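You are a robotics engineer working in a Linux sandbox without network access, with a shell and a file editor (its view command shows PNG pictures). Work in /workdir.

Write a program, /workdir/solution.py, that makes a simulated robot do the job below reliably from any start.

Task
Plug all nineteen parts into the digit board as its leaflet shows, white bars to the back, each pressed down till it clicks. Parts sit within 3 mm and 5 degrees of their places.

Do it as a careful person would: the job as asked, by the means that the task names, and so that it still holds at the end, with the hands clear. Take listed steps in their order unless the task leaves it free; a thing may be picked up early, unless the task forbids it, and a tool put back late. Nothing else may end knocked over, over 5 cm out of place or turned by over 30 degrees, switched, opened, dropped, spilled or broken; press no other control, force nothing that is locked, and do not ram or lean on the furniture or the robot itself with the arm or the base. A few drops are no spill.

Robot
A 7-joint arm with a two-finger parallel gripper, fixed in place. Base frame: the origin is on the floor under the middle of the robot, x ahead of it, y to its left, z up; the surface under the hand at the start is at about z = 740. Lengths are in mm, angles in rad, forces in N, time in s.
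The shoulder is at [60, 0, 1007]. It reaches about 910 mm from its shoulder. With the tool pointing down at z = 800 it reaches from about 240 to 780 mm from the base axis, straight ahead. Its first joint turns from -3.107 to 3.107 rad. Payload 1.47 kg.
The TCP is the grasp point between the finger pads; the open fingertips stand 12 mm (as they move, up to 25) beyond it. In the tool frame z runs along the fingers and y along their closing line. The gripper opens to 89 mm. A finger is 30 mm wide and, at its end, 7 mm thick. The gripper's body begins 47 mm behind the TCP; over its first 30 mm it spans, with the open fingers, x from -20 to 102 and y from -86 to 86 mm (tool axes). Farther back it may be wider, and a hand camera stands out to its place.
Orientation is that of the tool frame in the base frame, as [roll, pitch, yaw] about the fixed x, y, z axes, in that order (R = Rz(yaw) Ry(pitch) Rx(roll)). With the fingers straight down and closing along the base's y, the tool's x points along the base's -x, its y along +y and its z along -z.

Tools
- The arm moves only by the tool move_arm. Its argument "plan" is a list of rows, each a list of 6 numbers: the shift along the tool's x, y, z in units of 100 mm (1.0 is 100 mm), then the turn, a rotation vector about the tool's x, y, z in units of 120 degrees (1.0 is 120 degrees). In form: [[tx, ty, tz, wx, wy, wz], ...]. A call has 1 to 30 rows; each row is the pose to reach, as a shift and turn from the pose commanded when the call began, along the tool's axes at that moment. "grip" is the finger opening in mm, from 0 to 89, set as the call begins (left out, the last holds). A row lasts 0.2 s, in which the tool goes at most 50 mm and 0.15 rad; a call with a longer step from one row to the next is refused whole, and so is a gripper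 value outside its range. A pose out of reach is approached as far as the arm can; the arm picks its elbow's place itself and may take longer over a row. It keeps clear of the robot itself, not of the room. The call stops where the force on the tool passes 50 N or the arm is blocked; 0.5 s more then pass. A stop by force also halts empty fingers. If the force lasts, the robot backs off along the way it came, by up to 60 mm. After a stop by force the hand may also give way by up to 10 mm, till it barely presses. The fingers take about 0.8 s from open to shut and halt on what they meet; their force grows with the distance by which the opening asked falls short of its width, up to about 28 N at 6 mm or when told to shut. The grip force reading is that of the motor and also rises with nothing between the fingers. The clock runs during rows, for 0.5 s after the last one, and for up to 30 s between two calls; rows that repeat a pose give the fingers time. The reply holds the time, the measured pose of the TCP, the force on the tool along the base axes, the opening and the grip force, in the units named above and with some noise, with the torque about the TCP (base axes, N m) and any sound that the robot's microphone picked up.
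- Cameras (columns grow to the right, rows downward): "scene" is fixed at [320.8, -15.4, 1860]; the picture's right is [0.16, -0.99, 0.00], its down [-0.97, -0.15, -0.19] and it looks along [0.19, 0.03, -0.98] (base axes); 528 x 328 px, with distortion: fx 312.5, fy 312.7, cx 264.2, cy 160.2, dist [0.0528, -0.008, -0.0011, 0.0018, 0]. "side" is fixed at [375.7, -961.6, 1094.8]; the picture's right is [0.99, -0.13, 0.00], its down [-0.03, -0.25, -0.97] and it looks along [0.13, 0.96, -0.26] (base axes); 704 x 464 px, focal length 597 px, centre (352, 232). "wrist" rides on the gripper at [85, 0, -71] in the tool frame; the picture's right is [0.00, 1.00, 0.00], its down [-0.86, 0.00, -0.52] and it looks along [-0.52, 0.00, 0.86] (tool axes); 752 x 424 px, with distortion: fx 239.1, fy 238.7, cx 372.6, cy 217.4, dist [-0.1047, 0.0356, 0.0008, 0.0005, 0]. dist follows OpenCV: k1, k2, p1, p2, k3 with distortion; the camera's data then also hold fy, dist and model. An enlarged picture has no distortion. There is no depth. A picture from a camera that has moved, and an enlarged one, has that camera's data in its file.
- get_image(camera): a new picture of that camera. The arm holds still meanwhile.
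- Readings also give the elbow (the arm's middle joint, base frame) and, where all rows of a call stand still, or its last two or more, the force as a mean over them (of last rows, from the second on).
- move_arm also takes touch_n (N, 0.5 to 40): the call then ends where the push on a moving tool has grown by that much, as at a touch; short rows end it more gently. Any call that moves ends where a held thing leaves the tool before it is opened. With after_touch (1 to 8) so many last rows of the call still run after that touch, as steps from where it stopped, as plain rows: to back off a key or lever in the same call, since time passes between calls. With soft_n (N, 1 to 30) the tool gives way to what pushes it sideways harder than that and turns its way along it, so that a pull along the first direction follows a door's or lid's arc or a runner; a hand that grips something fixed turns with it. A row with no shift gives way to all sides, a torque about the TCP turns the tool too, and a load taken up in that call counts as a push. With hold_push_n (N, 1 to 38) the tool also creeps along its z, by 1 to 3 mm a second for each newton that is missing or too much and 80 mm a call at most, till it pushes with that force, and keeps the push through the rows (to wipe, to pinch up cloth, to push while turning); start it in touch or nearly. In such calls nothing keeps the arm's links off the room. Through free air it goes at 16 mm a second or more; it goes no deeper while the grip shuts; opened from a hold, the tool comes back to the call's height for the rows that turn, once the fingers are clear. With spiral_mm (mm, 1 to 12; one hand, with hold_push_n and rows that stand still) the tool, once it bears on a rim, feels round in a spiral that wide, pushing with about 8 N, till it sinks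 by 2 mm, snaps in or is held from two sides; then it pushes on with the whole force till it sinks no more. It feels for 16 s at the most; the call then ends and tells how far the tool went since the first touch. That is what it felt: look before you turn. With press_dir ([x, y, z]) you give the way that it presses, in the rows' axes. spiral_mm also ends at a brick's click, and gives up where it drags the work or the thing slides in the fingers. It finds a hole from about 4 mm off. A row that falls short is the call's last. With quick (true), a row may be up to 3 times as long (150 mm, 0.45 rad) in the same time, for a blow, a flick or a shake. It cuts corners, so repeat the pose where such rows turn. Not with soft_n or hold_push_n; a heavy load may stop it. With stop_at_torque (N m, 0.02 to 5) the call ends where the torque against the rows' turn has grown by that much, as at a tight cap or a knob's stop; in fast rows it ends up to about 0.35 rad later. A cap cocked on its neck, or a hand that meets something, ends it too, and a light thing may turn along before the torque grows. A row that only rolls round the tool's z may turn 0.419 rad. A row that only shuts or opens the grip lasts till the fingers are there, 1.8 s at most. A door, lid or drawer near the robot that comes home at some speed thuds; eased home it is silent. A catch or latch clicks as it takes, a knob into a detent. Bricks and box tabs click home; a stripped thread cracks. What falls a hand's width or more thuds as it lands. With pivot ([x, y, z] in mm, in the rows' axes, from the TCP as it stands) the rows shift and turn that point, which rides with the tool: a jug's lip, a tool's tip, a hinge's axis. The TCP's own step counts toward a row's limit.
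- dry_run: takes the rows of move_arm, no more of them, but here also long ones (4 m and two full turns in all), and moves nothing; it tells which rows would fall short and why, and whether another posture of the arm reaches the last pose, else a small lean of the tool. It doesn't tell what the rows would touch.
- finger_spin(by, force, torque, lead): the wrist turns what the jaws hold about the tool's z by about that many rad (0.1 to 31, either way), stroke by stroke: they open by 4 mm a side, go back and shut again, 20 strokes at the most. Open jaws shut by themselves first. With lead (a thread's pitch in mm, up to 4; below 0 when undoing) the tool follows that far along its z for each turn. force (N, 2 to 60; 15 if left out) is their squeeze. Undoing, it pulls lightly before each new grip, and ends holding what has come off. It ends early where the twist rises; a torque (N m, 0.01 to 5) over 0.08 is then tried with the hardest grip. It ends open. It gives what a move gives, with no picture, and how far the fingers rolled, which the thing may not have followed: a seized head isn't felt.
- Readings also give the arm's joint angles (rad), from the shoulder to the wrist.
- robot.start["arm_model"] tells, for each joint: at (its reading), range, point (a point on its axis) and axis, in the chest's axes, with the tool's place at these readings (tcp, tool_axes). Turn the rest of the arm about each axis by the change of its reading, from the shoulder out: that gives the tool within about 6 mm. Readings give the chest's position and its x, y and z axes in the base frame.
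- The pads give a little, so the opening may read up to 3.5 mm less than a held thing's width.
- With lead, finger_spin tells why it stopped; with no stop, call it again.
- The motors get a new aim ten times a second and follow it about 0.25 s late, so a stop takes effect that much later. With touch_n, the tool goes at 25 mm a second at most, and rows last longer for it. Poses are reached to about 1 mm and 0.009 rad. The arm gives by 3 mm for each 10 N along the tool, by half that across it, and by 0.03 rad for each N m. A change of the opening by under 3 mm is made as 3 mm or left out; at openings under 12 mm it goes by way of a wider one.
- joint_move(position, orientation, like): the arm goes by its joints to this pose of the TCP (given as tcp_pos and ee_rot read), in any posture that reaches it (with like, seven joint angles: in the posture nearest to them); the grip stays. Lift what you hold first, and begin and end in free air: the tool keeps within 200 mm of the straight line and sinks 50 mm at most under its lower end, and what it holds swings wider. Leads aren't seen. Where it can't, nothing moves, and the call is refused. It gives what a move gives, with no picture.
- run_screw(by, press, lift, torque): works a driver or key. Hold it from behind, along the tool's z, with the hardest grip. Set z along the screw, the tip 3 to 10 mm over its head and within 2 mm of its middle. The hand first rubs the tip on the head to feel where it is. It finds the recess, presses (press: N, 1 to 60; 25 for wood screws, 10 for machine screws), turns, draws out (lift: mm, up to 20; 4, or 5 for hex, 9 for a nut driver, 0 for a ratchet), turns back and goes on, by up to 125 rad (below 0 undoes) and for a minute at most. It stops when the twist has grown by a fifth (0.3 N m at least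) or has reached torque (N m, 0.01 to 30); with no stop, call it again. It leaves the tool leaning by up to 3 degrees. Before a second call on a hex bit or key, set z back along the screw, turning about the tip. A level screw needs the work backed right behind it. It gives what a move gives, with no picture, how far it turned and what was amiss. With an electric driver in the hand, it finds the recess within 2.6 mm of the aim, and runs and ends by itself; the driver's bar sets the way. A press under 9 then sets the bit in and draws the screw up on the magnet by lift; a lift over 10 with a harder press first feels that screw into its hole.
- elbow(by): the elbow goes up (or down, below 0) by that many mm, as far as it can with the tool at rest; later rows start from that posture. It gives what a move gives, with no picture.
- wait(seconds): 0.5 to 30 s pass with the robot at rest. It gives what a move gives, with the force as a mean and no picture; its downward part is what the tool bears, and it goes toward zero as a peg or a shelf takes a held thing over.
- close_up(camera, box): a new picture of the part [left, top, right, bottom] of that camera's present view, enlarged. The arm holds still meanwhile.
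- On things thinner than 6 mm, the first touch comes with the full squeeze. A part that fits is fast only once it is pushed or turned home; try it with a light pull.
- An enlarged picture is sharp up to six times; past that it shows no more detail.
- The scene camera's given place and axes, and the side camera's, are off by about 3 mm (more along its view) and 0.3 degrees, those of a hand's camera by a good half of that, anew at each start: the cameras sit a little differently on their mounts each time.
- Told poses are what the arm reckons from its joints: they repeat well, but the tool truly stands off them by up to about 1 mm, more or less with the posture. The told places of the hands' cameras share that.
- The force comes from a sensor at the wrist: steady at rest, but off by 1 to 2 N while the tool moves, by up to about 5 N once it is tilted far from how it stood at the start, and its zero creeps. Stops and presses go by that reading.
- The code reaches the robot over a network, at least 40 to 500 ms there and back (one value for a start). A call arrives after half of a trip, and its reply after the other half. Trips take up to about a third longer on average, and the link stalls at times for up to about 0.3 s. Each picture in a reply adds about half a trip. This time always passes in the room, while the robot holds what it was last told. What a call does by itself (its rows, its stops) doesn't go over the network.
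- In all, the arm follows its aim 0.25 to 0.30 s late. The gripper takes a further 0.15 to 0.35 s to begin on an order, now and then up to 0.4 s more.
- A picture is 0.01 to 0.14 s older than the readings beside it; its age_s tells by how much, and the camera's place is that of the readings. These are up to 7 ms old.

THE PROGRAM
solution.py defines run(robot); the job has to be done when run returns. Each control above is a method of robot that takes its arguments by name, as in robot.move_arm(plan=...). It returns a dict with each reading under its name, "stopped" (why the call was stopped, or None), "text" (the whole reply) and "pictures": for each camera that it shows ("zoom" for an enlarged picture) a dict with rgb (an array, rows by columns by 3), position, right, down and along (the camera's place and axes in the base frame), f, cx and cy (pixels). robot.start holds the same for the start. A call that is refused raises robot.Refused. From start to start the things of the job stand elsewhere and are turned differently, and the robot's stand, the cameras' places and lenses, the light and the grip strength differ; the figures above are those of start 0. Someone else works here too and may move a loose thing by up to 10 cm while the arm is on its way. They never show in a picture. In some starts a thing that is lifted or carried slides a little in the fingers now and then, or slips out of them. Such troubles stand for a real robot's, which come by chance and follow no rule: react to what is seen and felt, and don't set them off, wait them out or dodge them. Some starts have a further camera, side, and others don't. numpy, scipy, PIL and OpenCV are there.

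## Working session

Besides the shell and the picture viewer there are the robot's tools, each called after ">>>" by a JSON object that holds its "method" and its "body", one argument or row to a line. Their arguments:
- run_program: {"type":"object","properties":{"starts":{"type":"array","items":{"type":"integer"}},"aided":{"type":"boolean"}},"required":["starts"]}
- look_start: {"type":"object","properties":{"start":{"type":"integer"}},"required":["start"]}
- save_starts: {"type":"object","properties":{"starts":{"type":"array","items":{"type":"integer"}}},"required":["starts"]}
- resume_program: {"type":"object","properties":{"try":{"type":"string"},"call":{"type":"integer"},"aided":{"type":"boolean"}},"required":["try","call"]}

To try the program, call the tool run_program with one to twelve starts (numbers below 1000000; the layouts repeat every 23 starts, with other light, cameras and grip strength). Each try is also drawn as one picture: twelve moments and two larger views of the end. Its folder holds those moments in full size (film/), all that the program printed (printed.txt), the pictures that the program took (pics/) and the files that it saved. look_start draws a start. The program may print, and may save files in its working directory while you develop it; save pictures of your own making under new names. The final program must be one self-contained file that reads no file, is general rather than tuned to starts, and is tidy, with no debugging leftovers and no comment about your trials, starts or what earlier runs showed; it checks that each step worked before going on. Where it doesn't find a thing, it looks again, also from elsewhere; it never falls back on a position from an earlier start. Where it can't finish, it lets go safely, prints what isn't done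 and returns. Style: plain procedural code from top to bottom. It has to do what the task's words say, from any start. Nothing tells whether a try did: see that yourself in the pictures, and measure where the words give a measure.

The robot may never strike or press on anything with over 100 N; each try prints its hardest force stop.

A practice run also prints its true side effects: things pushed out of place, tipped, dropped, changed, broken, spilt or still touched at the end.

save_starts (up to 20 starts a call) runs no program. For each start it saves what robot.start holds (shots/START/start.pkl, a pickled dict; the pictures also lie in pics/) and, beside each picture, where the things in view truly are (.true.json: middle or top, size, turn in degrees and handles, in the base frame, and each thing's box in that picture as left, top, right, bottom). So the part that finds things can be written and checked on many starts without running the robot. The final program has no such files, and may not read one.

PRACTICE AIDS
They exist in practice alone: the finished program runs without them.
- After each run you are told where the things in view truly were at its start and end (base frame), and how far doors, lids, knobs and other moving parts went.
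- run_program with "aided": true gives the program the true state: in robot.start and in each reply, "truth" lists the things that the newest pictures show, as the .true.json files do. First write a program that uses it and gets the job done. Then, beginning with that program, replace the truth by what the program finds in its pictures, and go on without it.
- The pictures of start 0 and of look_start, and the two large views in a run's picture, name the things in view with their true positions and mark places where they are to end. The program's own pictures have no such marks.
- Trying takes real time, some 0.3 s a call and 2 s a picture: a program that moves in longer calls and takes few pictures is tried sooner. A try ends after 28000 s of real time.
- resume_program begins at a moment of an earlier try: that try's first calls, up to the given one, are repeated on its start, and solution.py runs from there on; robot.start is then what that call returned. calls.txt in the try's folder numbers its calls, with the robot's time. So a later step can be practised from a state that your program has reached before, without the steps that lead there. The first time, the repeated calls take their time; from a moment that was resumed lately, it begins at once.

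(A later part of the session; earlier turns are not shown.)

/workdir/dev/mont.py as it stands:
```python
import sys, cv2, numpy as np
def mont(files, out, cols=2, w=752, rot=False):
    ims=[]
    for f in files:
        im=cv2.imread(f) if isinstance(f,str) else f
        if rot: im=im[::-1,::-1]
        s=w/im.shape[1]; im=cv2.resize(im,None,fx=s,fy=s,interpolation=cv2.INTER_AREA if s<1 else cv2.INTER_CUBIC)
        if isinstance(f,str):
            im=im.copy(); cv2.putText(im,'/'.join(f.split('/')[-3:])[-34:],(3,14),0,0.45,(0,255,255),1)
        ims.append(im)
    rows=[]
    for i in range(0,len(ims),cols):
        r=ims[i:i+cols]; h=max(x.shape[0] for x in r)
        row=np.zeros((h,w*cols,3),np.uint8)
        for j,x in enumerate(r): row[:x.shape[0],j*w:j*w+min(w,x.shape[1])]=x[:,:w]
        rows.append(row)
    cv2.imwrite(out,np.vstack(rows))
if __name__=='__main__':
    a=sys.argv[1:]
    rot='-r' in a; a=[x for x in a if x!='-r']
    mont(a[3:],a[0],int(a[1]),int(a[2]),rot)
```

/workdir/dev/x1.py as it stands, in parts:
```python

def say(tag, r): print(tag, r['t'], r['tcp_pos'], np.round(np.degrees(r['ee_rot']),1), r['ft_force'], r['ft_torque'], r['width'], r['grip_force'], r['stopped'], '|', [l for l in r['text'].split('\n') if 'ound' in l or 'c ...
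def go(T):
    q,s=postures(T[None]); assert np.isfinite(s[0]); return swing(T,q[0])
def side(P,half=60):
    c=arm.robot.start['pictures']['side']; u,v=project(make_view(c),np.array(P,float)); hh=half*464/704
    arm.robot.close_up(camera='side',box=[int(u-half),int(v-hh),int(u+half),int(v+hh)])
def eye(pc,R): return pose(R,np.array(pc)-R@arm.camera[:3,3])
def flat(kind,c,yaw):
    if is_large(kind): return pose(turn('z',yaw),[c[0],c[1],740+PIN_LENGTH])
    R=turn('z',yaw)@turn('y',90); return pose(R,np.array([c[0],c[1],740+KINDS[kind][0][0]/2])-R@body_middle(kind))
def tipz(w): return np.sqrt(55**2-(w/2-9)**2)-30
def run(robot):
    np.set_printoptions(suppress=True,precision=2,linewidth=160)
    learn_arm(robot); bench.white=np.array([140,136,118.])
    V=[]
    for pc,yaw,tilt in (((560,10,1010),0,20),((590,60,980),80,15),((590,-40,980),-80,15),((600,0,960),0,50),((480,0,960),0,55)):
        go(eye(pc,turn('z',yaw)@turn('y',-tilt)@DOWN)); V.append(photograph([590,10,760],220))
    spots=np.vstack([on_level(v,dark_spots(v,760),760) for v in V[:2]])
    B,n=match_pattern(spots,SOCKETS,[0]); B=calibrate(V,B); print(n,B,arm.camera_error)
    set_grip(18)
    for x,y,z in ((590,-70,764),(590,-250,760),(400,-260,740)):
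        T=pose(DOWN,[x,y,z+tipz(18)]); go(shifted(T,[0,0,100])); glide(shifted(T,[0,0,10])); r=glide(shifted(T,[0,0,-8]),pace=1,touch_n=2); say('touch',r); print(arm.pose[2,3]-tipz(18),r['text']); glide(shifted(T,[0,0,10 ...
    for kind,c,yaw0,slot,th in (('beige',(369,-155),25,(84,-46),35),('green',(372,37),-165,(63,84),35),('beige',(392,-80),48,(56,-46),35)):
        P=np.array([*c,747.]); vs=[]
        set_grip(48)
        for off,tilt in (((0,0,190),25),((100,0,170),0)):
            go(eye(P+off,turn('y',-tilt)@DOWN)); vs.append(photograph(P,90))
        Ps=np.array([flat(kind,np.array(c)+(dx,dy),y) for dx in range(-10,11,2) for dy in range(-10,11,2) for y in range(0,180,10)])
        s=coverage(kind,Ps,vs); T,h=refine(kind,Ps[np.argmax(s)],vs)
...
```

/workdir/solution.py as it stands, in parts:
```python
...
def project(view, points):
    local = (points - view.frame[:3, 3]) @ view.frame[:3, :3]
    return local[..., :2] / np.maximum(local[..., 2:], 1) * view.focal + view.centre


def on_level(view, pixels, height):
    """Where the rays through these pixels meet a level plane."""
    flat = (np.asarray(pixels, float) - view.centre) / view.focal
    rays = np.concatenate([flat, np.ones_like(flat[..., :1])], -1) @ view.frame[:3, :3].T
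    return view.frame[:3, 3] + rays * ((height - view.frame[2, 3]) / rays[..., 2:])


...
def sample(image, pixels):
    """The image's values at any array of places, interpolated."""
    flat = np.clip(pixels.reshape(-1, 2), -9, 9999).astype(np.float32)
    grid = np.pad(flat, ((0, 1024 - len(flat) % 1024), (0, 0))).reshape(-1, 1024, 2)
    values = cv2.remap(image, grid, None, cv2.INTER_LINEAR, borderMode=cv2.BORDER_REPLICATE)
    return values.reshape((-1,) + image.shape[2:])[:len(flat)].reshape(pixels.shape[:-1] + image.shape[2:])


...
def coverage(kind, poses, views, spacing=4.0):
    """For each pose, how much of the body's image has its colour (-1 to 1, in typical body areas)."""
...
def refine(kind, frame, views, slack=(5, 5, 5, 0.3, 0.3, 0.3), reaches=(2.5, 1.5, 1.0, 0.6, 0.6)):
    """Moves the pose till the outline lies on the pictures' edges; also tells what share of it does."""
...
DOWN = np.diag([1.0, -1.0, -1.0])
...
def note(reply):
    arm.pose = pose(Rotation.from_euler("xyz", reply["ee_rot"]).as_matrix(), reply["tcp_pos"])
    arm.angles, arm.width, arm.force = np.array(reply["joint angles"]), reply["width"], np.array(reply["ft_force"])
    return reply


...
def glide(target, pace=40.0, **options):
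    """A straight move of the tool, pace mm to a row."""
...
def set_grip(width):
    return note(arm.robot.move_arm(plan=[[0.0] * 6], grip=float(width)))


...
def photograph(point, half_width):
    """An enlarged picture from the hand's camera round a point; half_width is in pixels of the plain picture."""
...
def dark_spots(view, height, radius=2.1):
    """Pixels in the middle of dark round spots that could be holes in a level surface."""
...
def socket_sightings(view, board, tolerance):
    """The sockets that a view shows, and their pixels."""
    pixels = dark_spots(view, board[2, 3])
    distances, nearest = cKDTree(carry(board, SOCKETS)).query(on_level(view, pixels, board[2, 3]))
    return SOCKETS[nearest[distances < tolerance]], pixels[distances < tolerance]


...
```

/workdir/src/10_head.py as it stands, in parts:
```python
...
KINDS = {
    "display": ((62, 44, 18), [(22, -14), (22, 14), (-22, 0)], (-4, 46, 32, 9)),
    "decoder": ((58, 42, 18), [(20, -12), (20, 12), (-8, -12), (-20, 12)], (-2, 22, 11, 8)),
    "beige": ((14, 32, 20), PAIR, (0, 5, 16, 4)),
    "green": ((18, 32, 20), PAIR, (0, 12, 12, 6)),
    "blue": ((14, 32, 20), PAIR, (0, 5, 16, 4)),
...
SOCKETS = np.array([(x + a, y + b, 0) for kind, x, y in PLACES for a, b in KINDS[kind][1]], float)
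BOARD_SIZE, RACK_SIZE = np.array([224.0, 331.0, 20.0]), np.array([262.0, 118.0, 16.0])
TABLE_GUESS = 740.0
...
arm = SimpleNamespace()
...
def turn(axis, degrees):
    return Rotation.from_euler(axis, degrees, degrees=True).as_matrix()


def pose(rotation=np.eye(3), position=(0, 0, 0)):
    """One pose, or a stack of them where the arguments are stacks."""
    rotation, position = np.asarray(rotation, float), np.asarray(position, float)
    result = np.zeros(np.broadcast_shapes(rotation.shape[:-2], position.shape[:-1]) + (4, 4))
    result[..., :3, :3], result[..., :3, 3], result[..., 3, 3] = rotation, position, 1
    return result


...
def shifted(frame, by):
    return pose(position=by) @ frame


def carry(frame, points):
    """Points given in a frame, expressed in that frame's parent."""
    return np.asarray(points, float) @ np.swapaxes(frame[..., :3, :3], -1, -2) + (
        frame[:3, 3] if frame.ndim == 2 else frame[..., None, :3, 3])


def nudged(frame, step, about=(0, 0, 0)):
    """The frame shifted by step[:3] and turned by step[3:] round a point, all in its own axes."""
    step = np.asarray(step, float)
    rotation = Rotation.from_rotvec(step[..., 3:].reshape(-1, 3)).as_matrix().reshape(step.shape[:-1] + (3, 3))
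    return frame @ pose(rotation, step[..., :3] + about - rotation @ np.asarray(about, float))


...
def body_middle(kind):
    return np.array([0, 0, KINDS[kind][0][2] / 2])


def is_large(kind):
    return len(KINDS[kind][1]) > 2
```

>>> {"method": "run_program", "body": {
  "starts": [0]
}}

```text
start 0: the program crashed; ended at 130 s after 77 calls; force stops 0; side effects: none; picture: runs/011_start0/film.png
truly, at the start (base frame, mm): decoder block middle [803.0, 309.0, 760.0], turned -164.0 degrees; display block middle [652.0, -377.0, 760.0], turned -4.0 degrees; beige resistor block middle [439.0, 148.0, 748.0], turned -7.0 degrees; beige resistor block middle [392.0, -80.0, 747.0], turned 48.0 degrees; beige resistor block middle [443.0, -147.0, 747.0], turned -79.0 degrees; beige resistor block middle [735.0, -348.0, 747.0], turned -162.0 degrees; beige resistor block middle [723.0, -145.0, 751.0], turned 100.0 degrees; beige resistor block middle [549.0, -172.0, 761.0], turned -90.0 degrees; beige resistor block middle [369.0, -155.0, 747.0], turned 25.0 degrees; green button block middle [372.0, 37.0, 749.0], turned -165.0 degrees; blue resistor block middle [435.0, 5.0, 747.0], turned -120.0 degrees; green button block middle [720.0, 129.0, 749.0], turned 6.0 degrees; blue resistor block middle [720.0, 180.0, 747.0], turned -160.0 degrees; green button block middle [359.0, 164.0, 749.0], turned -152.0 degrees; blue resistor block middle [737.0, 63.0, 747.0], turned -132.0 degrees; green button block middle [816.0, -278.0, 749.0], turned -91.0 degrees
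truly, at the end (base frame, mm): decoder block middle [803.0, 309.0, 760.0], turned -164.0 degrees; display block middle [652.0, -377.0, 760.0], turned -4.0 degrees; beige resistor block middle [439.0, 148.0, 748.0], turned -7.0 degrees; beige resistor block middle [392.0, -80.0, 747.0], turned 48.0 degrees; beige resistor block middle [443.0, -147.0, 747.0], turned -79.0 degrees; beige resistor block middle [735.0, -348.0, 747.0], turned -162.0 degrees; beige resistor block middle [723.0, -145.0, 751.0], turned 100.0 degrees; beige resistor block middle [549.0, -172.0, 761.0], turned -90.0 degrees; beige resistor block middle [674.0, -36.0, 769.0], turned 90.0 degrees; green button block middle [372.0, 37.0, 749.0], turned -165.0 degrees; blue resistor block middle [435.0, 5.0, 747.0], turned -120.0 degrees; green button block middle [720.0, 129.0, 749.0], turned 6.0 degrees; blue resistor block middle [720.0, 180.0, 747.0], turned -160.0 degrees; green button block middle [359.0, 164.0, 749.0], turned -152.0 degrees; blue resistor block middle [737.0, 63.0, 747.0], turned -132.0 degrees; green button block middle [816.0, -278.0, 749.0], turned -91.0 degrees
he tool got | []
   z 1.2753919742513062
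press 108.9 [672.7, -37.2, 809.9] [179.8   0.1   0. ] [-0.3, -0.1, 2.5] [0.05, 0.0, 0.0] 18.0 0.1 None | []
   z 1.1753919742512835
press 110.2 [672.8, -37.2, 809.9] [179.8   0.1   0. ] [-0.9, -0.2, 4.4] [0.06, 0.01, 0.01] 18.0 0.1 None | []
   z 1.1753919742512835
press 111.3 [672.8, -37.2, 809.8] [179.8  -0.1   0. ] [-0.7, 0.0, 6.6] [0.06, 0.02, 0.01] 18.0 0.2 None | []
   z 1.0753919742512608
press 112.5 [673.0, -37.3, 809.8] [179.8  -0.1   0. ] [-1.4, 0.1, 8.2] [0.06, 0.05, 0.0] 18.0 0.3 None | []
   z 1.0753919742512608
press 113.9 [673.0, -37.4, 809.8] [179.8  -0.1   0. ] [-2.4, 0.2, 9.8] [0.05, 0.08, 0.03] 18.0 0.2 None | []
   z 1.0753919742512608
press 115.0 [673.0, -37.4, 809.7] [179.8   0.    0. ] [-3.5, 0.1, 11.4] [0.07, 0.12, 0.04] 18.0 0.3 None | []
   z 0.9753919742513517
press 116.3 [673.1, -37.5, 809.7] [179.8   0.    0. ] [-4.5, 0.2, 13.1] [0.07, 0.15, 0.05] 18.0 0.1 None | []
   z 0.9753919742513517
press 117.5 [673.1, -37.5, 809.7] [179.8   0.    0.1] [-5.3, 0.2, 14.6] [0.08, 0.2, 0.05] 18.0 0.0 None | []
   z 0.9753919742513517
press 118.7 [673.3, -37.4, 809.6] [179.8   0.    0.1] [-6.8, 0.3, 17.5] [0.1, 0.26, 0.07] 18.0 0.0 None | []
   z 0.875391974251329
press 119.9 [673.1, -37.3, 808.7] [179.9  -0.1   0.1] [-7.2, 0.4, 17.8] [0.05, 0.26, 0.04] 18.0 0.7 None | []
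   z -0.024608025748648288
press 121.1 [673.1, -37.3, 808.7] [179.9  -0.1   0.2] [-8.3, 0.4, 19.5] [0.07, 0.27, 0.08] 18.0 0.9 None | []
   z -0.024608025748648288
press 122.3 [673.1, -37.4, 808.6] [179.9  -0.1   0.1] [-9.5, 0.5, 21.3] [0.04, 0.3, 0.05] 18.0 1.2 None | []
   z -0.12460802574867103
press 123.5 [673.1, -37.5, 808.6] [179.9  -0.1   0.2] [-10.4, 0.5, 22.7] [0.05, 0.31, 0.08] 18.0 0.7 None | []
   z -0.12460802574867103
press 124.8 [673.1, -37.6, 808.6] [179.9  -0.1   0.1] [-12.4, 0.8, 25.8] [0.08, 0.33, 0.07] 18.5 1.1 None | []
   z -0.12460802574867103
Traceback (most recent call last):
  File "solution.py", line 469, in run
    go(eye(P+off,turn('y',-tilt)@DOWN)); vs.append(photograph(P,90))
    ~~^^^^^^^^^^^^^^^^^^^^^^^^^^^^^^^^^
  File "solution.py", line 445, in go
    q,s=postures(T[None]); assert np.isfinite(s[0]); return swing(T,q[0])
                                  ~~~~~~~~~~~^^^^^^
AssertionError
```

```bash
cd /workdir && head -c 9000 runs/011_start0/printed.txt; ls runs/011_start0/pics; python3 dev/mont.py pics/a.png 3 600 $(ls runs/011_start0/pics/*zoom.png | tail -12)
```

```text
40.99411381996819 [[  1.     0.     0.   588.78]
 [ -0.     1.     0.     8.32]
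 [  0.     0.     1.   763.72]
 [  0.     0.     0.     1.  ]] [[ 1.    0.    0.    0.66]
 [-0.    1.   -0.   -0.18]
 [-0.    0.    1.   -3.31]
 [ 0.    0.    0.    1.  ]]
touch 32.5 [589.7, -69.8, 789.0] [-179.9   -0.2   -0.3] [0.0, 0.2, 1.2] [-0.04, 0.06, 0.0] 17.6 0.0 stopped in row 13: the force on the tool changed by as much as was asked; the commanded pose now lies on the row's line, as far along as the tool got | []
764.0 t: 32.5
tcp_pos: [589.7, -69.8, 789.0]
ee_rot: [-3.14, -0.003, -0.005]
ft_force: [0.0, 0.2, 1.2]
ft_torque: [-0.04, 0.06, 0.0]
width: 17.6
grip_force: 0.0
joint angles: [-0.11, 0.459, -0.021, 1.979, 0.017, 0.7, -0.138]
elbow: [235.9, -20.9, 1246.1]
joints allow a turn about the tool's z of: [3.84, -3.491]
chest position: [0.1, -0.0, 1007.0]
chest axes: [[1.0, 0.0, 0.0], [0.0, 1.0, 0.0], [0.0, 0.0, 1.0]]
stopped in row 13: the force on the tool changed by as much as was asked; the commanded pose now lies on the row's line, as far along as the tool got
touch 41.1 [589.7, -249.4, 784.7] [180.   0.   0.] [0.2, 0.3, 0.5] [-0.05, 0.04, 0.01] 17.6 0.1 stopped in row 13: the force on the tool changed by as much as was asked; the commanded pose now lies on the row's line, as far along as the tool got | []
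759.7 t: 41.1
tcp_pos: [589.7, -249.4, 784.7]
ee_rot: [3.141, 0.0, 0.0]
ft_force: [0.2, 0.3, 0.5]
ft_torque: [-0.05, 0.04, 0.01]
width: 17.6
grip_force: 0.1
joint angles: [-0.431, 0.611, -0.009, 1.737, 0.007, 0.794, -0.445]
elbow: [252.3, -89.1, 1217.0]
joints allow a turn about the tool's z of: [4.014, -3.142]
chest position: [0.1, -0.0, 1007.0]
chest axes: [[1.0, 0.0, 0.0], [0.0, 1.0, 0.0], [0.0, 0.0, 1.0]]
stopped in row 13: the force on the tool changed by as much as was asked; the commanded pose now lies on the row's line, as far along as the tool got
touch 50.2 [400.1, -260.2, 765.0] [180.   0.   0.] [-0.1, 0.1, 0.9] [-0.01, -0.01, 0.02] 17.6 0.1 stopped in row 13: the force on the tool changed by as much as was asked; the commanded pose now lies on the row's line, as far along as the tool got | []
740.0 t: 50.2
tcp_pos: [400.1, -260.2, 765.0]
ee_rot: [3.142, 0.0, 0.0]
ft_force: [-0.1, 0.1, 0.9]
ft_torque: [-0.01, -0.01, 0.02]
width: 17.6
grip_force: 0.1
joint angles: [-0.63, 0.25, -0.021, 2.403, 0.01, 0.489, -0.661]
elbow: [159.2, -74.0, 1278.0]
joints allow a turn about the tool's z of: [4.538, -3.142]
chest position: [0.1, -0.0, 1007.0]
chest axes: [[1.0, 0.0, 0.0], [0.0, 1.0, 0.0], [0.0, 0.0, 1.0]]
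stopped in row 13: the force on the tool changed by as much as was asked; the commanded pose now lies on the row's line, as far along as the tool got
beige 0.8597736105535925 0.9481481481481482 [[   0.01   -0.91    0.41  365.96]
 [  -0.     -0.41   -0.91 -152.14]
 [   1.      0.01   -0.01  746.94]
 [   0.      0.      0.      1.  ]]
down 69.6 [375.0, -172.1, 769.9] [179.6  35.2 -65.8] [0.8, 0.3, -1.5] [0.08, 0.14, 0.08] 47.5 0.0 None | []
fix 70.8 [376.5, -173.1, 771.4] [179.   35.3 -66.7] [0.2, 0.6, -1.7] [0.06, 0.08, 0.05] 47.5 0.1 None | []
grip 73.3 [376.4, -173.0, 771.3] [179.   35.3 -66.7] [0.2, 0.7, -1.6] [0.04, 0.07, 0.04] 31.9 28.0 None | []
lift 76.4 [375.8, -173.0, 851.4] [179.   35.3 -66.7] [0.2, 0.3, -2.0] [0.11, 0.1, 0.03] 31.9 27.6 None | []
over 79.9 [648.2, -37.2, 881.7] [-179.2  -55.    -1.1] [-2.0, 2.3, 2.0] [-0.21, 0.08, -0.28] 31.9 27.5 None | []
hover 82.5 [648.2, -37.2, 809.9] [-179.2  -54.9   -1.2] [-1.7, 2.5, 2.3] [-0.23, 0.15, -0.31] 31.9 28.0 None | []
in hand 0.84 [ 1.68  0.57 -1.78] [ 0.51 -2.3  -0.45]
sockets 2 [0.   0.04 0.  ]
in 17 85.4 [647.9, -36.2, 804.5] [-179.2  -54.9   -1.2] [-2.0, 2.2, 1.9] [-0.2, 0.06, -0.26] 31.9 27.6 None | []
   part at [ 0.37 -0.78 17.55]
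in 13 86.7 [648.2, -37.3, 802.2] [-179.2  -55.7   -0.7] [-3.1, 2.3, 7.1] [-0.28, 0.0, -0.29] 31.9 27.9 None | []
   part at [-0.26  0.1  15.59]
in 11 87.9 [649.8, -36.4, 795.4] [-179.7  -54.8   -0.7] [0.7, 3.6, 1.9] [-0.19, 0.03, -0.29] 31.9 27.8 None | []
   part at [-1.49 -0.54  8.4 ]
in 9 89.1 [649.6, -36.7, 795.5] [-178.7  -55.1   -1.5] [4.4, 3.7, 0.7] [-0.18, -0.06, -0.31] 31.9 28.1 None | []
   part at [-1.41 -0.46  8.62]
in 7 90.3 [648.9, -36.6, 795.5] [-179.4  -55.3   -0.7] [4.8, 4.3, 2.0] [-0.14, -0.08, -0.28] 31.9 27.9 None | []
   part at [-0.8  -0.5   8.72]
in 5 91.5 [648.1, -36.3, 792.4] [-179.4  -55.    -0.8] [3.4, 5.5, 4.1] [-0.11, -0.04, -0.22] 31.9 28.3 None | []
   part at [ 0.12 -0.75  5.5 ]
open 95.1 [648.1, -36.3, 792.4] [-179.3  -55.    -0.9] [-1.4, 2.3, 2.3] [-0.22, 0.15, -0.29] 46.0 0.0 None | []
touch 107.7 [672.6, -37.1, 810.0] [179.8   0.1   0. ] [0.1, -0.2, 1.4] [0.06, -0.01, 0.0] 18.0 0.2 stopped in row 1: the force on the tool changed by as much as was asked; the commanded pose now lies on the row's line, as far along as the tool got | []
   z 1.2753919742513062
press 108.9 [672.7, -37.2, 809.9] [179.8   0.1   0. ] [-0.3, -0.1, 2.5] [0.05, 0.0, 0.0] 18.0 0.1 None | []
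   z 1.1753919742512835
press 110.2 [672.8, -37.2, 809.9] [179.8   0.1   0. ] [-0.9, -0.2, 4.4] [0.06, 0.01, 0.01] 18.0 0.1 None | []
   z 1.1753919742512835
press 111.3 [672.8, -37.2, 809.8] [179.8  -0.1   0. ] [-0.7, 0.0, 6.6] [0.06, 0.02, 0.01] 18.0 0.2 None | []
   z 1.0753919742512608
press 112.5 [673.0, -37.3, 809.8] [179.8  -0.1   0. ] [-1.4, 0.1, 8.2] [0.06, 0.05, 0.0] 18.0 0.3 None | []
   z 1.0753919742512608
press 113.9 [673.0, -37.4, 809.8] [179.8  -0.1   0. ] [-2.4, 0.2, 9.8] [0.05, 0.08, 0.03] 18.0 0.2 None | []
   z 1.0753919742512608
press 115.0 [673.0, -37.4, 809.7] [179.8   0.    0. ] [-3.5, 0.1, 11.4] [0.07, 0.12, 0.04] 18.0 0.3 None | []
   z 0.9753919742513517
press 116.3 [673.1, -37.5, 809.7] [179.8   0.    0. ] [-4.5, 0.2, 13.1] [0.07, 0.15, 0.05] 18.0 0.1 None | []
   z 0.9753919742513517
press 117.5 [673.1, -37.5, 809.7] [179.8   0.    0.1] [-5.3, 0.2, 14.6] [0.08, 0.2, 0.05] 18.0 0.0 None | []
   z 0.9753919742513517
press 118.7 [673.3, -37.4, 809.6] [179.8   0.    0.1] [-6.8, 0.3, 17.5] [0.1, 0.26, 0.07] 18.0 0.0 None | []
   z 0.875391974251329
press 119.9 [673.1, -37.3, 808.7] [179.9  -0.1   0.1] [-7.2, 0.4, 17.8] [0.05, 0.26, 0.04] 18.0 0.7 None | []
   z -0.024608025748648288
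press 121.1 [673.1, -37.3, 808.7] [179.9  -0.1   0.2] [-8.3, 0.4, 19.5] [0.07, 0.27, 0.08] 18.0 0.9 None | []
   z -0.024608025748648288
press 122.3 [673.1, -37.4, 808.6] [179.9  -0.1   0.1] [-9.5, 0.5, 21.3] [0.04, 0.3, 0.05] 18.0 1.2 None | []
   z -0.12460802574867103
press 123.5 [673.1, -37.5, 808.6] [179.9  -0.1   0.2] [-10.4, 0.5, 22.7] [0.05, 0.31, 0.08] 18.0 0.7 None | []
   z -0.12460802574867103
press 124.8 [673.1, -37.6, 808.6] [179.9  -0.1   0.1] [-12.4, 0.8, 25.8] [0.08, 0.33, 0.07] 18.5 1.1 None | []
   z -0.12460802574867103
Traceback (most recent call last):
  File "solution.py", line 469, in run
    go(eye(P+off,turn('y',-tilt)@DOWN)); vs.append(photograph(P,90))
    ~~^^^^^^^^^^^^^^^^^^^^^^^^^^^^^^^^^
  File "solution.py", line 445, in go
    q,s=postures(T[None]); assert np.isfinite(s[0]); return swing(T,q[0])
                                  ~~~~~~~~~~~^^^^^^
AssertionError
000_scene.json
000_scene.png
000_side.json
000_side.png
000_wrist.json
000_wrist.png
002_zoom.json
002_zoom.png
005_zoom.json
005_zoom.png
008_zoom.json
008_zoom.png
010_zoom.json
010_zoom.png
013_zoom.json
013_zoom.png
035_zoom.json
035_zoom.png
037_zoom.json
037_zoom.png
043_zoom.json
043_zoom.png
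046_zoom.json
046_zoom.png
047_zoom.json
047_zoom.png
054_zoom.json
054_zoom.png
055_zoom.json
055_zoom.png
063_zoom.json
063_zoom.png
064_zoom.json
064_zoom.png
069_zoom.json
069_zoom.png
074_zoom.json
074_zoom.png
093_zoom.json
093_zoom.png
096_zoom.json
096_zoom.png
```

View /workdir/pics/a.png

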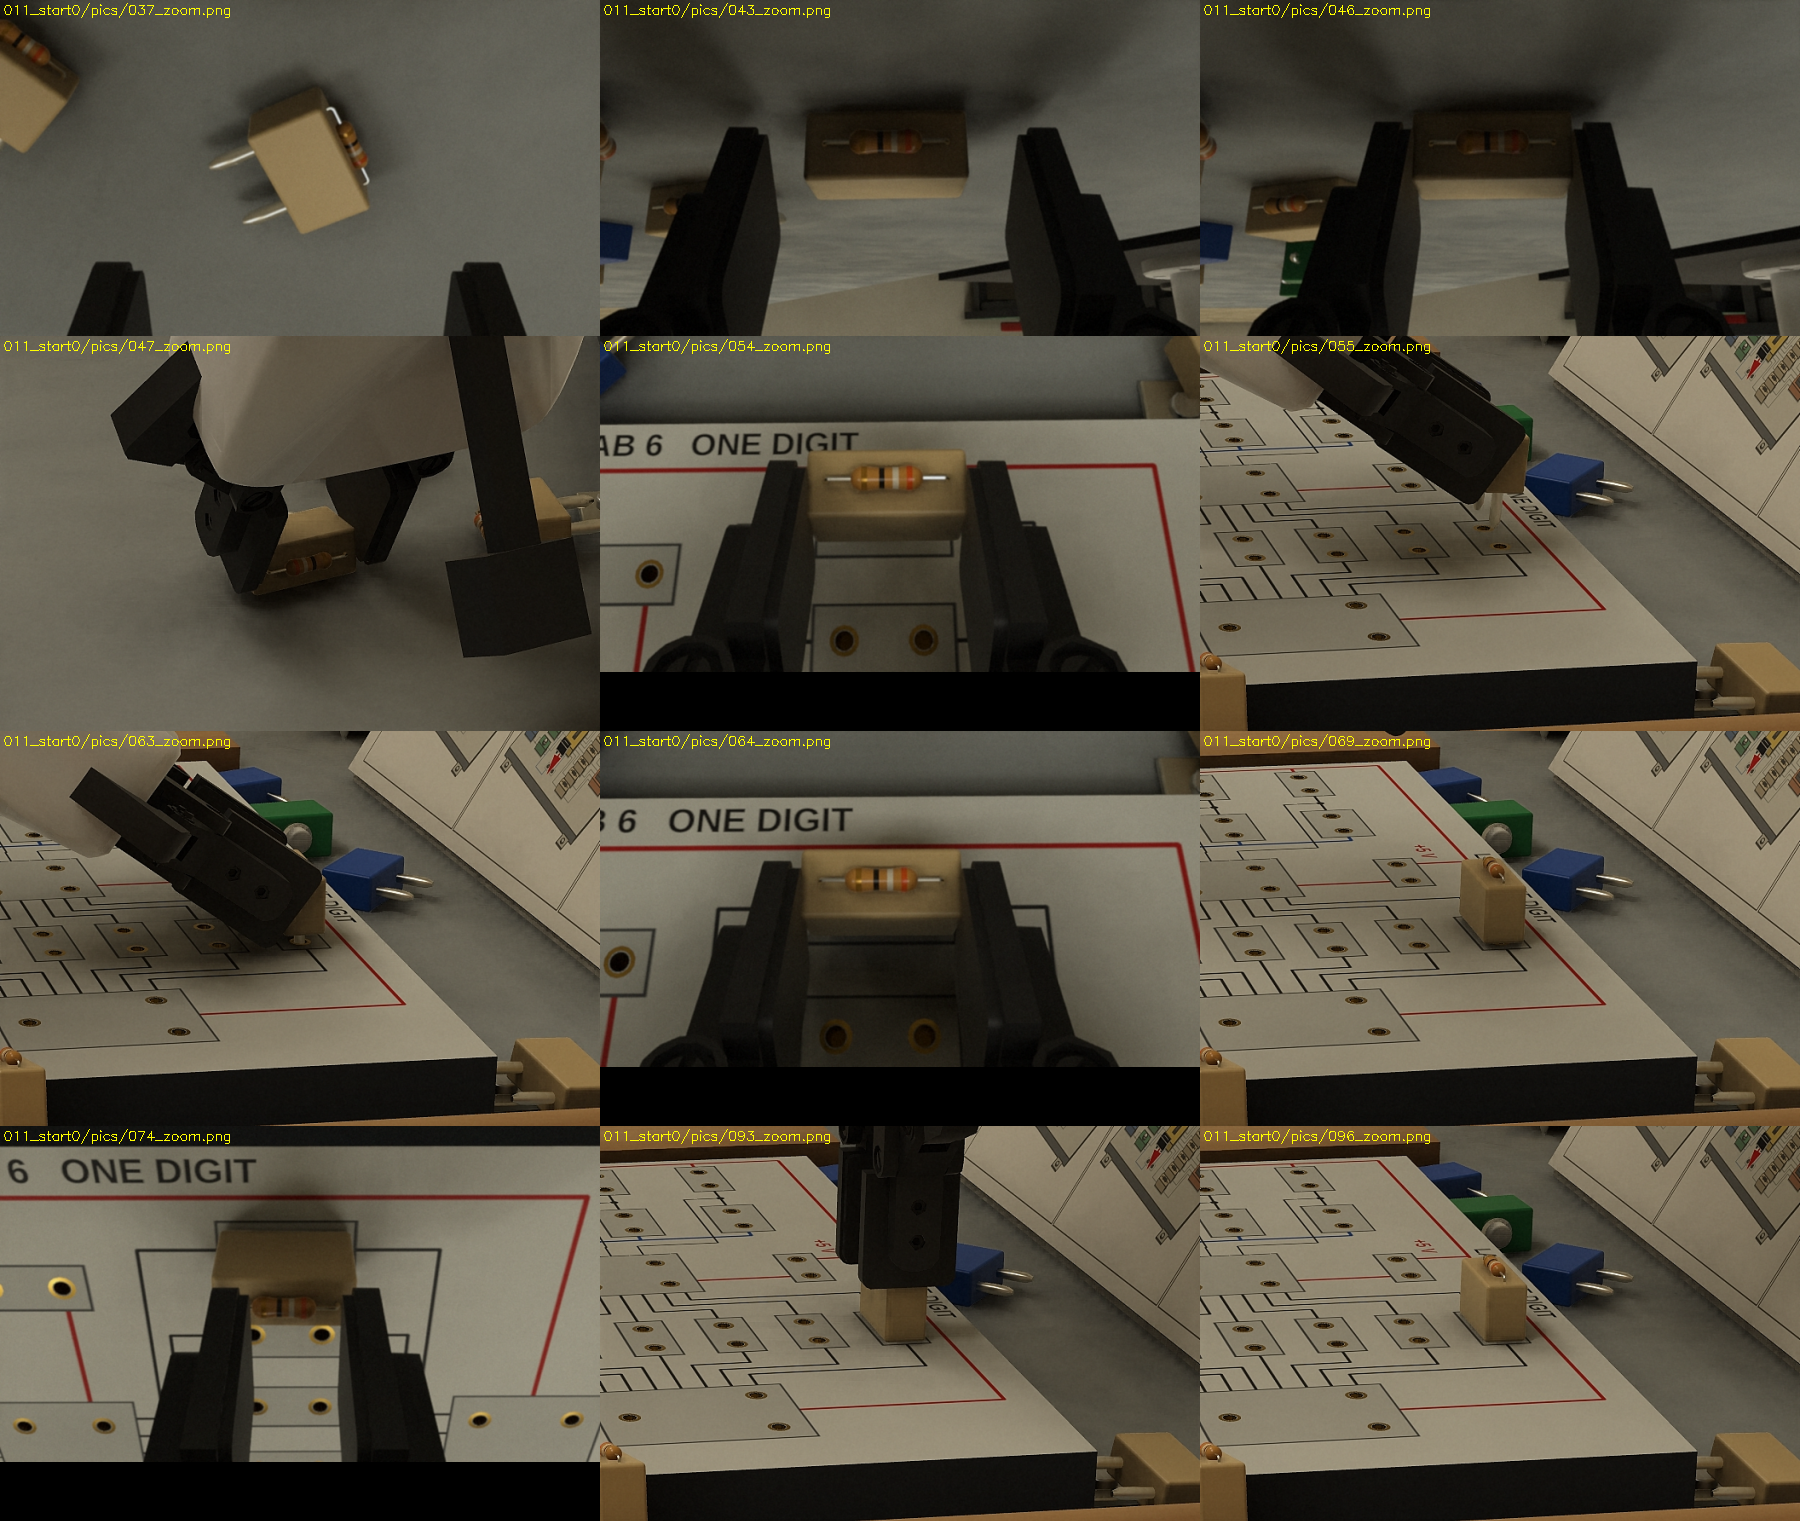

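```bash
cd /workdir && sed -n '48,80p' runs/011_start0/calls.txt | cut -c1-220; ls runs/011_start0
```

```text
48 91.5 s move_arm
49 92.1 s close_up
50 92.8 s close_up
51 95.1 s move_arm
52 96.3 s move_arm
53 97.9 s move_arm
54 98.3 s close_up
55 100.4 s move_arm
56 103.6 s joint_move
57 105.1 s move_arm
58 105.6 s close_up
59 107.7 s move_arm
60 108.9 s move_arm
61 110.2 s move_arm
62 111.3 s move_arm
63 112.5 s move_arm
64 113.9 s move_arm
65 115.0 s move_arm
66 116.3 s move_arm
67 117.5 s move_arm
68 118.7 s move_arm
69 119.9 s move_arm
70 121.1 s move_arm
71 122.3 s move_arm
72 123.5 s move_arm
73 124.8 s move_arm
74 125.3 s close_up
75 127.3 s move_arm
76 127.7 s close_up
77 129.8 s move_arm
calls.txt
film
film.png
pics
printed.txt
solution.py
```

```bash
cd /workdir && sed -i 's/np.array(\[224.0, 331.0, 20.0\]), np.array(\[262.0, 118.0, 16.0\])/np.array([224.0, 331.0, 24.0]), np.array([262.0, 118.0, 20.0])/' src/10_head.py && python3 - <<'E'
s=open('/workdir/dev/x1.py').read()
s=s[:s.index("    set_grip(18)\n    for x,y,z")]
s=s.replace("[l for l in r['text'].split('\\n') if 'ound' in l or 'click' in l]","{k:v for k,v in r.items() if k not in arm.robot.start},[l for l in r['text'].split('\\n') if l.split(':')[0] not in arm.robot.start and not l.startswith('joints allow')]").replace("r['stopped'], '|'","'|'")
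s+='''    for kind,c,yaw0,slot,th,style in (('display',(652,-377),86,(0,-118),0,0),('green',(372,37),-165,(63,84),35,1),('beige',(392,-80),48,(56,-46),35,2),('black',(540,-365),48,(-72,22),35,3)):
        P=np.array([*c,747.]); vs=[]; big=is_large(kind)
        set_grip(60 if big else 48)
        for off,tilt in (((0,0,210),25),((100,0,190),12)):
            go(eye(P+off,turn('y',-tilt)@DOWN)); vs.append(photograph(P,90))
        Ps=np.array([flat(kind,np.array(c)+(dx,dy),y) for dx in range(-10,11,2) for dy in range(-10,11,2) for y in ([yaw0] if big else range(0,180,10))])
        s=coverage(kind,Ps,vs); T,h=refine(kind,Ps[np.argmax(s)],vs)
        mid=carry(T,body_middle(kind))
        if not big:
            def pins(T): return sample(vs[0].rgb,project(vs[0],carry(T,[(0,y,-z) for y in (-9.5,9.5) for z in range(2,12)]))).mean()
            T=max(T,nudged(T,[0,0,0,np.pi,0,0],body_middle(kind)),key=pins)
            if T[2,0]<0: T=nudged(T,[0,0,0,0,0,np.pi],body_middle(kind))
            a=np.radians(th); z=np.array([-np.cos(a),0,-np.sin(a)]); x=np.array([-np.sin(a),0,np.cos(a)])
            R=np.column_stack([x,np.cross(z,x),z]); half=KINDS[kind][0][0]/2
            A=np.array([-half+2,0,21]); G=pose(R,A-15*x-tipz(31)*z)
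        else:
            def bar(T): return sample(vs[0].rgb,project(vs[0],carry(T,[(26,y,18) for y in range(-14,15)])))[:,2].mean()
            T=max(T,nudged(T,[0,0,0,0,0,np.pi],body_middle(kind)),key=bar)
            G=pose(DOWN,[0,0,3+tipz(44)])
        print(kind,s.max(),h,T)
        W=T@G; go(shifted(W@pose(position=[0,0,-40]),[0,0,60])); glide(W@pose(position=[0,0,-30])); say('down',glide(W,touch_n=5))
        say('grip',set_grip(30 if big else 20)); v=photograph(P,110)
        H=np.linalg.inv(arm.pose)@T
        say('lift',glide(shifted(arm.pose,[0,0,120]))); 
        S=B@pose(position=[*slot,0])
        if not big and (S@np.linalg.inv(H))[0,2]<0: S=S@pose(turn('z',180))
        hover=shifted(S,[0,0,24])@np.linalg.inv(H)
        go(shifted(hover,[0,0,70])); say('hover',glide(hover))
        v=photograph(S[:3,3]+[0,0,30],140); side(S[:3,3])
        T2,h=refine(kind,arm.pose@H,[v],slack=(2,2,2,.1,.1,.1)); H2=np.linalg.inv(arm.pose)@T2
        print('in hand',h,(np.linalg.inv(H)@H2)[:3,3],np.degrees(Rotation.from_matrix((np.linalg.inv(H)@H2)[:3,:3]).as_rotvec())); H=H2
        so,px=socket_sightings(v,B,3); print('sockets',len(so),(on_level(v,px,B[2,3])-carry(B,so)).mean(0))
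        say('in',glide(shifted(S,[0,0,0 if big else 6])@np.linalg.inv(H),pace=3,touch_n=8)); print('   part at',carry(np.linalg.inv(S)@arm.pose@H,[0,0,0.]))
        if not big:
            say('open',set_grip(46)); glide(arm.pose@pose(position=[0,0,-30])); glide(shifted(arm.pose,[0,0,60]))
            set_grip(18)
            PR=pose(DOWN,S[:3,3]+[0,0,20+tipz(18)])
            go(shifted(PR,[0,0,70])); glide(shifted(PR,[0,0,14]))
            r=glide(shifted(PR,[0,0,-3]),touch_n=3); say('touch',r); print('   z',arm.pose[2,3]-PR[2,3])
        else: PR=S@np.linalg.inv(H)
        for F in (10,14,18,22,26,30,34,38):
            if style in (0,3): r=note(robot.move_arm(plan=[[0]*6]*8,hold_push_n=F))
            if style==1: r=note(robot.move_arm(plan=[[0]*6]*8,hold_push_n=F,soft_n=2))
            if style==2: r=note(robot.move_arm(plan=[[-.01,0,.025,0,0,0]]))
            say('press %d'%F,r); print('   z',arm.pose[2,3]-PR[2,3])
        side(S[:3,3])
        if big: set_grip(58)
        glide(shifted(PR,[0,0,110])); side(S[:3,3])
'''
open('/workdir/dev/x2.py','w').write(s.replace('dark_spots(v,760),760','dark_spots(v,764),764'))
E
cat src/*.py dev/x2.py > solution.py
```

```text
(no output)
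```

>>> {"method": "run_program", "body": {
  "starts": [0]
}}

```text
start 0: the program crashed; ended at 30 s after 15 calls; force stops 0; side effects: none; picture: runs/012_start0/film.png
truly, at the start (base frame, mm): decoder block middle [803.0, 309.0, 760.0], turned -164.0 degrees; display block middle [652.0, -377.0, 760.0], turned -4.0 degrees; beige resistor block middle [439.0, 148.0, 748.0], turned -7.0 degrees; beige resistor block middle [392.0, -80.0, 747.0], turned 48.0 degrees; beige resistor block middle [443.0, -147.0, 747.0], turned -79.0 degrees; beige resistor block middle [735.0, -348.0, 747.0], turned -162.0 degrees; beige resistor block middle [723.0, -145.0, 751.0], turned 100.0 degrees; beige resistor block middle [549.0, -172.0, 761.0], turned -90.0 degrees; beige resistor block middle [369.0, -155.0, 747.0], turned 25.0 degrees; green button block middle [372.0, 37.0, 749.0], turned -165.0 degrees; blue resistor block middle [435.0, 5.0, 747.0], turned -120.0 degrees; green button block middle [720.0, 129.0, 749.0], turned 6.0 degrees; blue resistor block middle [720.0, 180.0, 747.0], turned -160.0 degrees; green button block middle [359.0, 164.0, 749.0], turned -152.0 degrees; blue resistor block middle [737.0, 63.0, 747.0], turned -132.0 degrees; green button block middle [816.0, -278.0, 749.0], turned -91.0 degrees
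truly, at the end (base frame, mm): decoder block middle [803.0, 309.0, 760.0], turned -164.0 degrees; display block middle [652.0, -377.0, 760.0], turned -4.0 degrees; beige resistor block middle [439.0, 148.0, 748.0], turned -7.0 degrees; beige resistor block middle [392.0, -80.0, 747.0], turned 48.0 degrees; beige resistor block middle [443.0, -147.0, 747.0], turned -79.0 degrees; beige resistor block middle [735.0, -348.0, 747.0], turned -162.0 degrees; beige resistor block middle [723.0, -145.0, 751.0], turned 100.0 degrees; beige resistor block middle [549.0, -172.0, 761.0], turned -90.0 degrees; beige resistor block middle [369.0, -155.0, 747.0], turned 25.0 degrees; green button block middle [372.0, 37.0, 749.0], turned -165.0 degrees; blue resistor block middle [435.0, 5.0, 747.0], turned -120.0 degrees; green button block middle [720.0, 129.0, 749.0], turned 6.0 degrees; blue resistor block middle [720.0, 180.0, 747.0], turned -160.0 degrees; green button block middle [359.0, 164.0, 749.0], turned -152.0 degrees; blue resistor block middle [737.0, 63.0, 747.0], turned -132.0 degrees; green button block middle [816.0, -278.0, 749.0], turned -91.0 degrees
40.54469795693826 [[  1.     0.     0.   588.74]
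 [ -0.     1.     0.     8.34]
 [  0.     0.     1.   763.69]
 [  0.     0.     0.     1.  ]] [[ 1.   -0.    0.    0.66]
 [ 0.    1.   -0.   -0.12]
 [-0.    0.    1.   -3.3 ]
 [ 0.    0.    0.    1.  ]]
display 0.39779356606722904 0.8884462151394422 [[   0.07   -1.      0.06  649.34]
 [   1.      0.07    0.03 -379.05]
 [  -0.03    0.05    1.    753.51]
 [   0.      0.      0.      1.  ]]
Traceback (most recent call last):
  File "solution.py", line 482, in run
    W=T@G; go(shifted(W@pose(position=[0,0,-40]),[0,0,60])); glide(W@pose(position=[0,0,-30])); say('down',glide(W,touch_n=5))
           ~~^^^^^^^^^^^^^^^^^^^^^^^^^^^^^^^^^^^^^^^^^^^^^^
  File "solution.py", line 445, in go
    q,s=postures(T[None]); assert np.isfinite(s[0]); return swing(T,q[0])
                                  ~~~~~~~~~~~^^^^^^
AssertionError
```

```bash
cd /workdir && cut -c1-330 runs/012_start0/printed.txt | sed 's/; the commanded pose now.*//' | grep -v '^ *\[' | head -130;  python3 dev/mont.py pics/a.png 4 460 $(ls runs/012_start0/pics/*zoom.png | tail -28)
```

```text
40.54469795693826 [[  1.     0.     0.   588.74]
display 0.39779356606722904 0.8884462151394422 [[   0.07   -1.      0.06  649.34]
Traceback (most recent call last):
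  File "solution.py", line 482, in run
    W=T@G; go(shifted(W@pose(position=[0,0,-40]),[0,0,60])); glide(W@pose(position=[0,0,-30])); say('down',glide(W,touch_n=5))
           ~~^^^^^^^^^^^^^^^^^^^^^^^^^^^^^^^^^^^^^^^^^^^^^^
  File "solution.py", line 445, in go
    q,s=postures(T[None]); assert np.isfinite(s[0]); return swing(T,q[0])
                                  ~~~~~~~~~~~^^^^^^
AssertionError
```

```bash
cd /workdir && python3 - <<'E'
p='/workdir/dev/x2.py'; s=open(p).read()
s=s.replace("            G=pose(DOWN,[0,0,3+tipz(44)])","            T=pose(turn('z',np.degrees(np.arctan2(T[1,0],T[0,0]))),[*carry(T,[0,0,18.])[:2],754]); G=pose(turn('y',10)@DOWN,[0,0,6+tipz(44)])")
s=s.replace("go(shifted(W@pose(position=[0,0,-40]),[0,0,60]))","go(shifted(W@pose(position=[0,0,-40]),[0,0,20 if big else 60]))").replace("glide(shifted(arm.pose,[0,0,120]))","glide(shifted(arm.pose,[-20,0,90]))")
open(p,'w').write(s)
E
cat src/*.py dev/x2.py > solution.py
```

```text
(no output)
```

>>> {"method": "run_program", "body": {
  "starts": [0]
}}

```text
start 0: the program crashed; ended at 80 s after 39 calls; force stops 0; side effects: none; picture: runs/013_start0/film.png
truly, at the start (base frame, mm): decoder block middle [803.0, 309.0, 760.0], turned -164.0 degrees; display block middle [652.0, -377.0, 760.0], turned -4.0 degrees; beige resistor block middle [439.0, 148.0, 748.0], turned -7.0 degrees; beige resistor block middle [392.0, -80.0, 747.0], turned 48.0 degrees; beige resistor block middle [443.0, -147.0, 747.0], turned -79.0 degrees; beige resistor block middle [735.0, -348.0, 747.0], turned -162.0 degrees; beige resistor block middle [723.0, -145.0, 751.0], turned 100.0 degrees; beige resistor block middle [549.0, -172.0, 761.0], turned -90.0 degrees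; beige resistor block middle [369.0, -155.0, 747.0], turned 25.0 degrees; green button block middle [372.0, 37.0, 749.0], turned -165.0 degrees; blue resistor block middle [435.0, 5.0, 747.0], turned -120.0 degrees; green button block middle [720.0, 129.0, 749.0], turned 6.0 degrees; blue resistor block middle [720.0, 180.0, 747.0], turned -160.0 degrees; green button block middle [359.0, 164.0, 749.0], turned -152.0 degrees; blue resistor block middle [737.0, 63.0, 747.0], turned -132.0 degrees; green button block middle [816.0, -278.0, 749.0], turned -91.0 degrees
truly, at the end (base frame, mm): decoder block middle [803.0, 309.0, 760.0], turned -164.0 degrees; display block middle [704.0, -405.0, 762.0], turned -158.0 degrees; beige resistor block middle [439.0, 148.0, 748.0], turned -7.0 degrees; beige resistor block middle [392.0, -80.0, 747.0], turned 48.0 degrees; beige resistor block middle [443.0, -147.0, 747.0], turned -79.0 degrees; beige resistor block middle [735.0, -348.0, 747.0], turned -162.0 degrees; beige resistor block middle [723.0, -145.0, 751.0], turned 100.0 degrees; beige resistor block middle [549.0, -172.0, 761.0], turned -90.0 degrees; beige resistor block middle [369.0, -155.0, 747.0], turned 25.0 degrees; green button block middle [372.0, 37.0, 749.0], turned -165.0 degrees; blue resistor block middle [435.0, 5.0, 747.0], turned -120.0 degrees; green button block middle [720.0, 129.0, 749.0], turned 6.0 degrees; blue resistor block middle [720.0, 180.0, 747.0], turned -160.0 degrees; green button block middle [359.0, 164.0, 749.0], turned -152.0 degrees; blue resistor block middle [737.0, 63.0, 747.0], turned -132.0 degrees; green button block middle [816.0, -278.0, 749.0], turned -91.0 degrees
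rce: [-3.7, 0.15, 9.77]']
   z -1.4733815502793277
press 14 56.4 [588.5, -109.8, 790.4] [-179.8    9.2   -0.1] [-4.2, 0.1, 13.6] [0.14, 0.03, 0.02] 30.4 0.6 | {'mean force': [-4.81, 0.13, 14.32], "joints allow a turn about the tool's z of": [3.84, -3.491]} ['mean force: [-4.81, 0.13, 14.32]']
   z -1.5733815502793504
press 18 59.0 [588.5, -109.9, 790.3] [-179.7    9.1   -0.1] [-7.5, 0.6, 19.4] [0.21, 0.04, 0.02] 30.8 1.7 | {'mean force': [-7.29, 0.61, 19.06], "joints allow a turn about the tool's z of": [3.84, -3.491]} ['mean force: [-7.29, 0.61, 19.06]']
   z -1.6733815502793732
press 22 62.5 [589.8, -110.2, 789.2] [179.8   8.6  -0.3] [-7.3, 0.5, 24.8] [0.08, -0.09, 0.02] 33.7 8.2 | {'mean force': [-7.89, 0.53, 23.08], "joints allow a turn about the tool's z of": [3.84, -3.491]} ['mean force: [-7.89, 0.53, 23.08]']
   z -2.7733815502792822
press 26 65.1 [589.8, -110.4, 790.1] [179.9   8.4  -0.3] [-7.4, 0.9, 27.5] [0.14, -0.13, 0.06] 26.8 3.6 | {'mean force': [-7.94, 0.84, 27.61], "joints allow a turn about the tool's z of": [3.84, -3.491]} ['mean force: [-7.94, 0.84, 27.61]']
   z -1.873381550279305
press 30 67.7 [589.8, -110.5, 790.0] [179.9   8.4  -0.3] [-10.7, 1.4, 33.3] [0.18, -0.1, 0.06] 27.3 4.1 | {'mean force': [-9.95, 1.31, 31.91], "joints allow a turn about the tool's z of": [3.84, -3.491]} ['mean force: [-9.95, 1.31, 31.91]']
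   z -1.9733815502793277
press 34 70.3 [589.8, -110.6, 789.9] [179.9   8.3  -0.3] [-12.8, 1.9, 37.1] [0.22, -0.09, 0.06] 27.5 5.1 | {'mean force': [-12.39, 1.77, 36.23], "joints allow a turn about the tool's z of": [3.84, -3.491]} ['mean force: [-12.39, 1.77, 36.23]']
   z -2.0733815502793504
press 38 72.9 [589.7, -110.6, 789.8] [180.    8.1  -0.3] [-13.4, 2.2, 40.5] [0.25, -0.11, 0.07] 27.9 6.0 | {'mean force': [-13.42, 2.27, 40.28], "joints allow a turn about the tool's z of": [3.84, -3.491]} ['mean force: [-13.42, 2.27, 40.28]']
   z -2.173381550279373
Traceback (most recent call last):
  File "solution.py", line 466, in run
    go(eye(P+off,turn('y',-tilt)@DOWN)); vs.append(photograph(P,90))
    ~~^^^^^^^^^^^^^^^^^^^^^^^^^^^^^^^^^
  File "solution.py", line 445, in go
    q,s=postures(T[None]); assert np.isfinite(s[0]); return swing(T,q[0])
                                  ~~~~~~~~~~~^^^^^^
AssertionError
```

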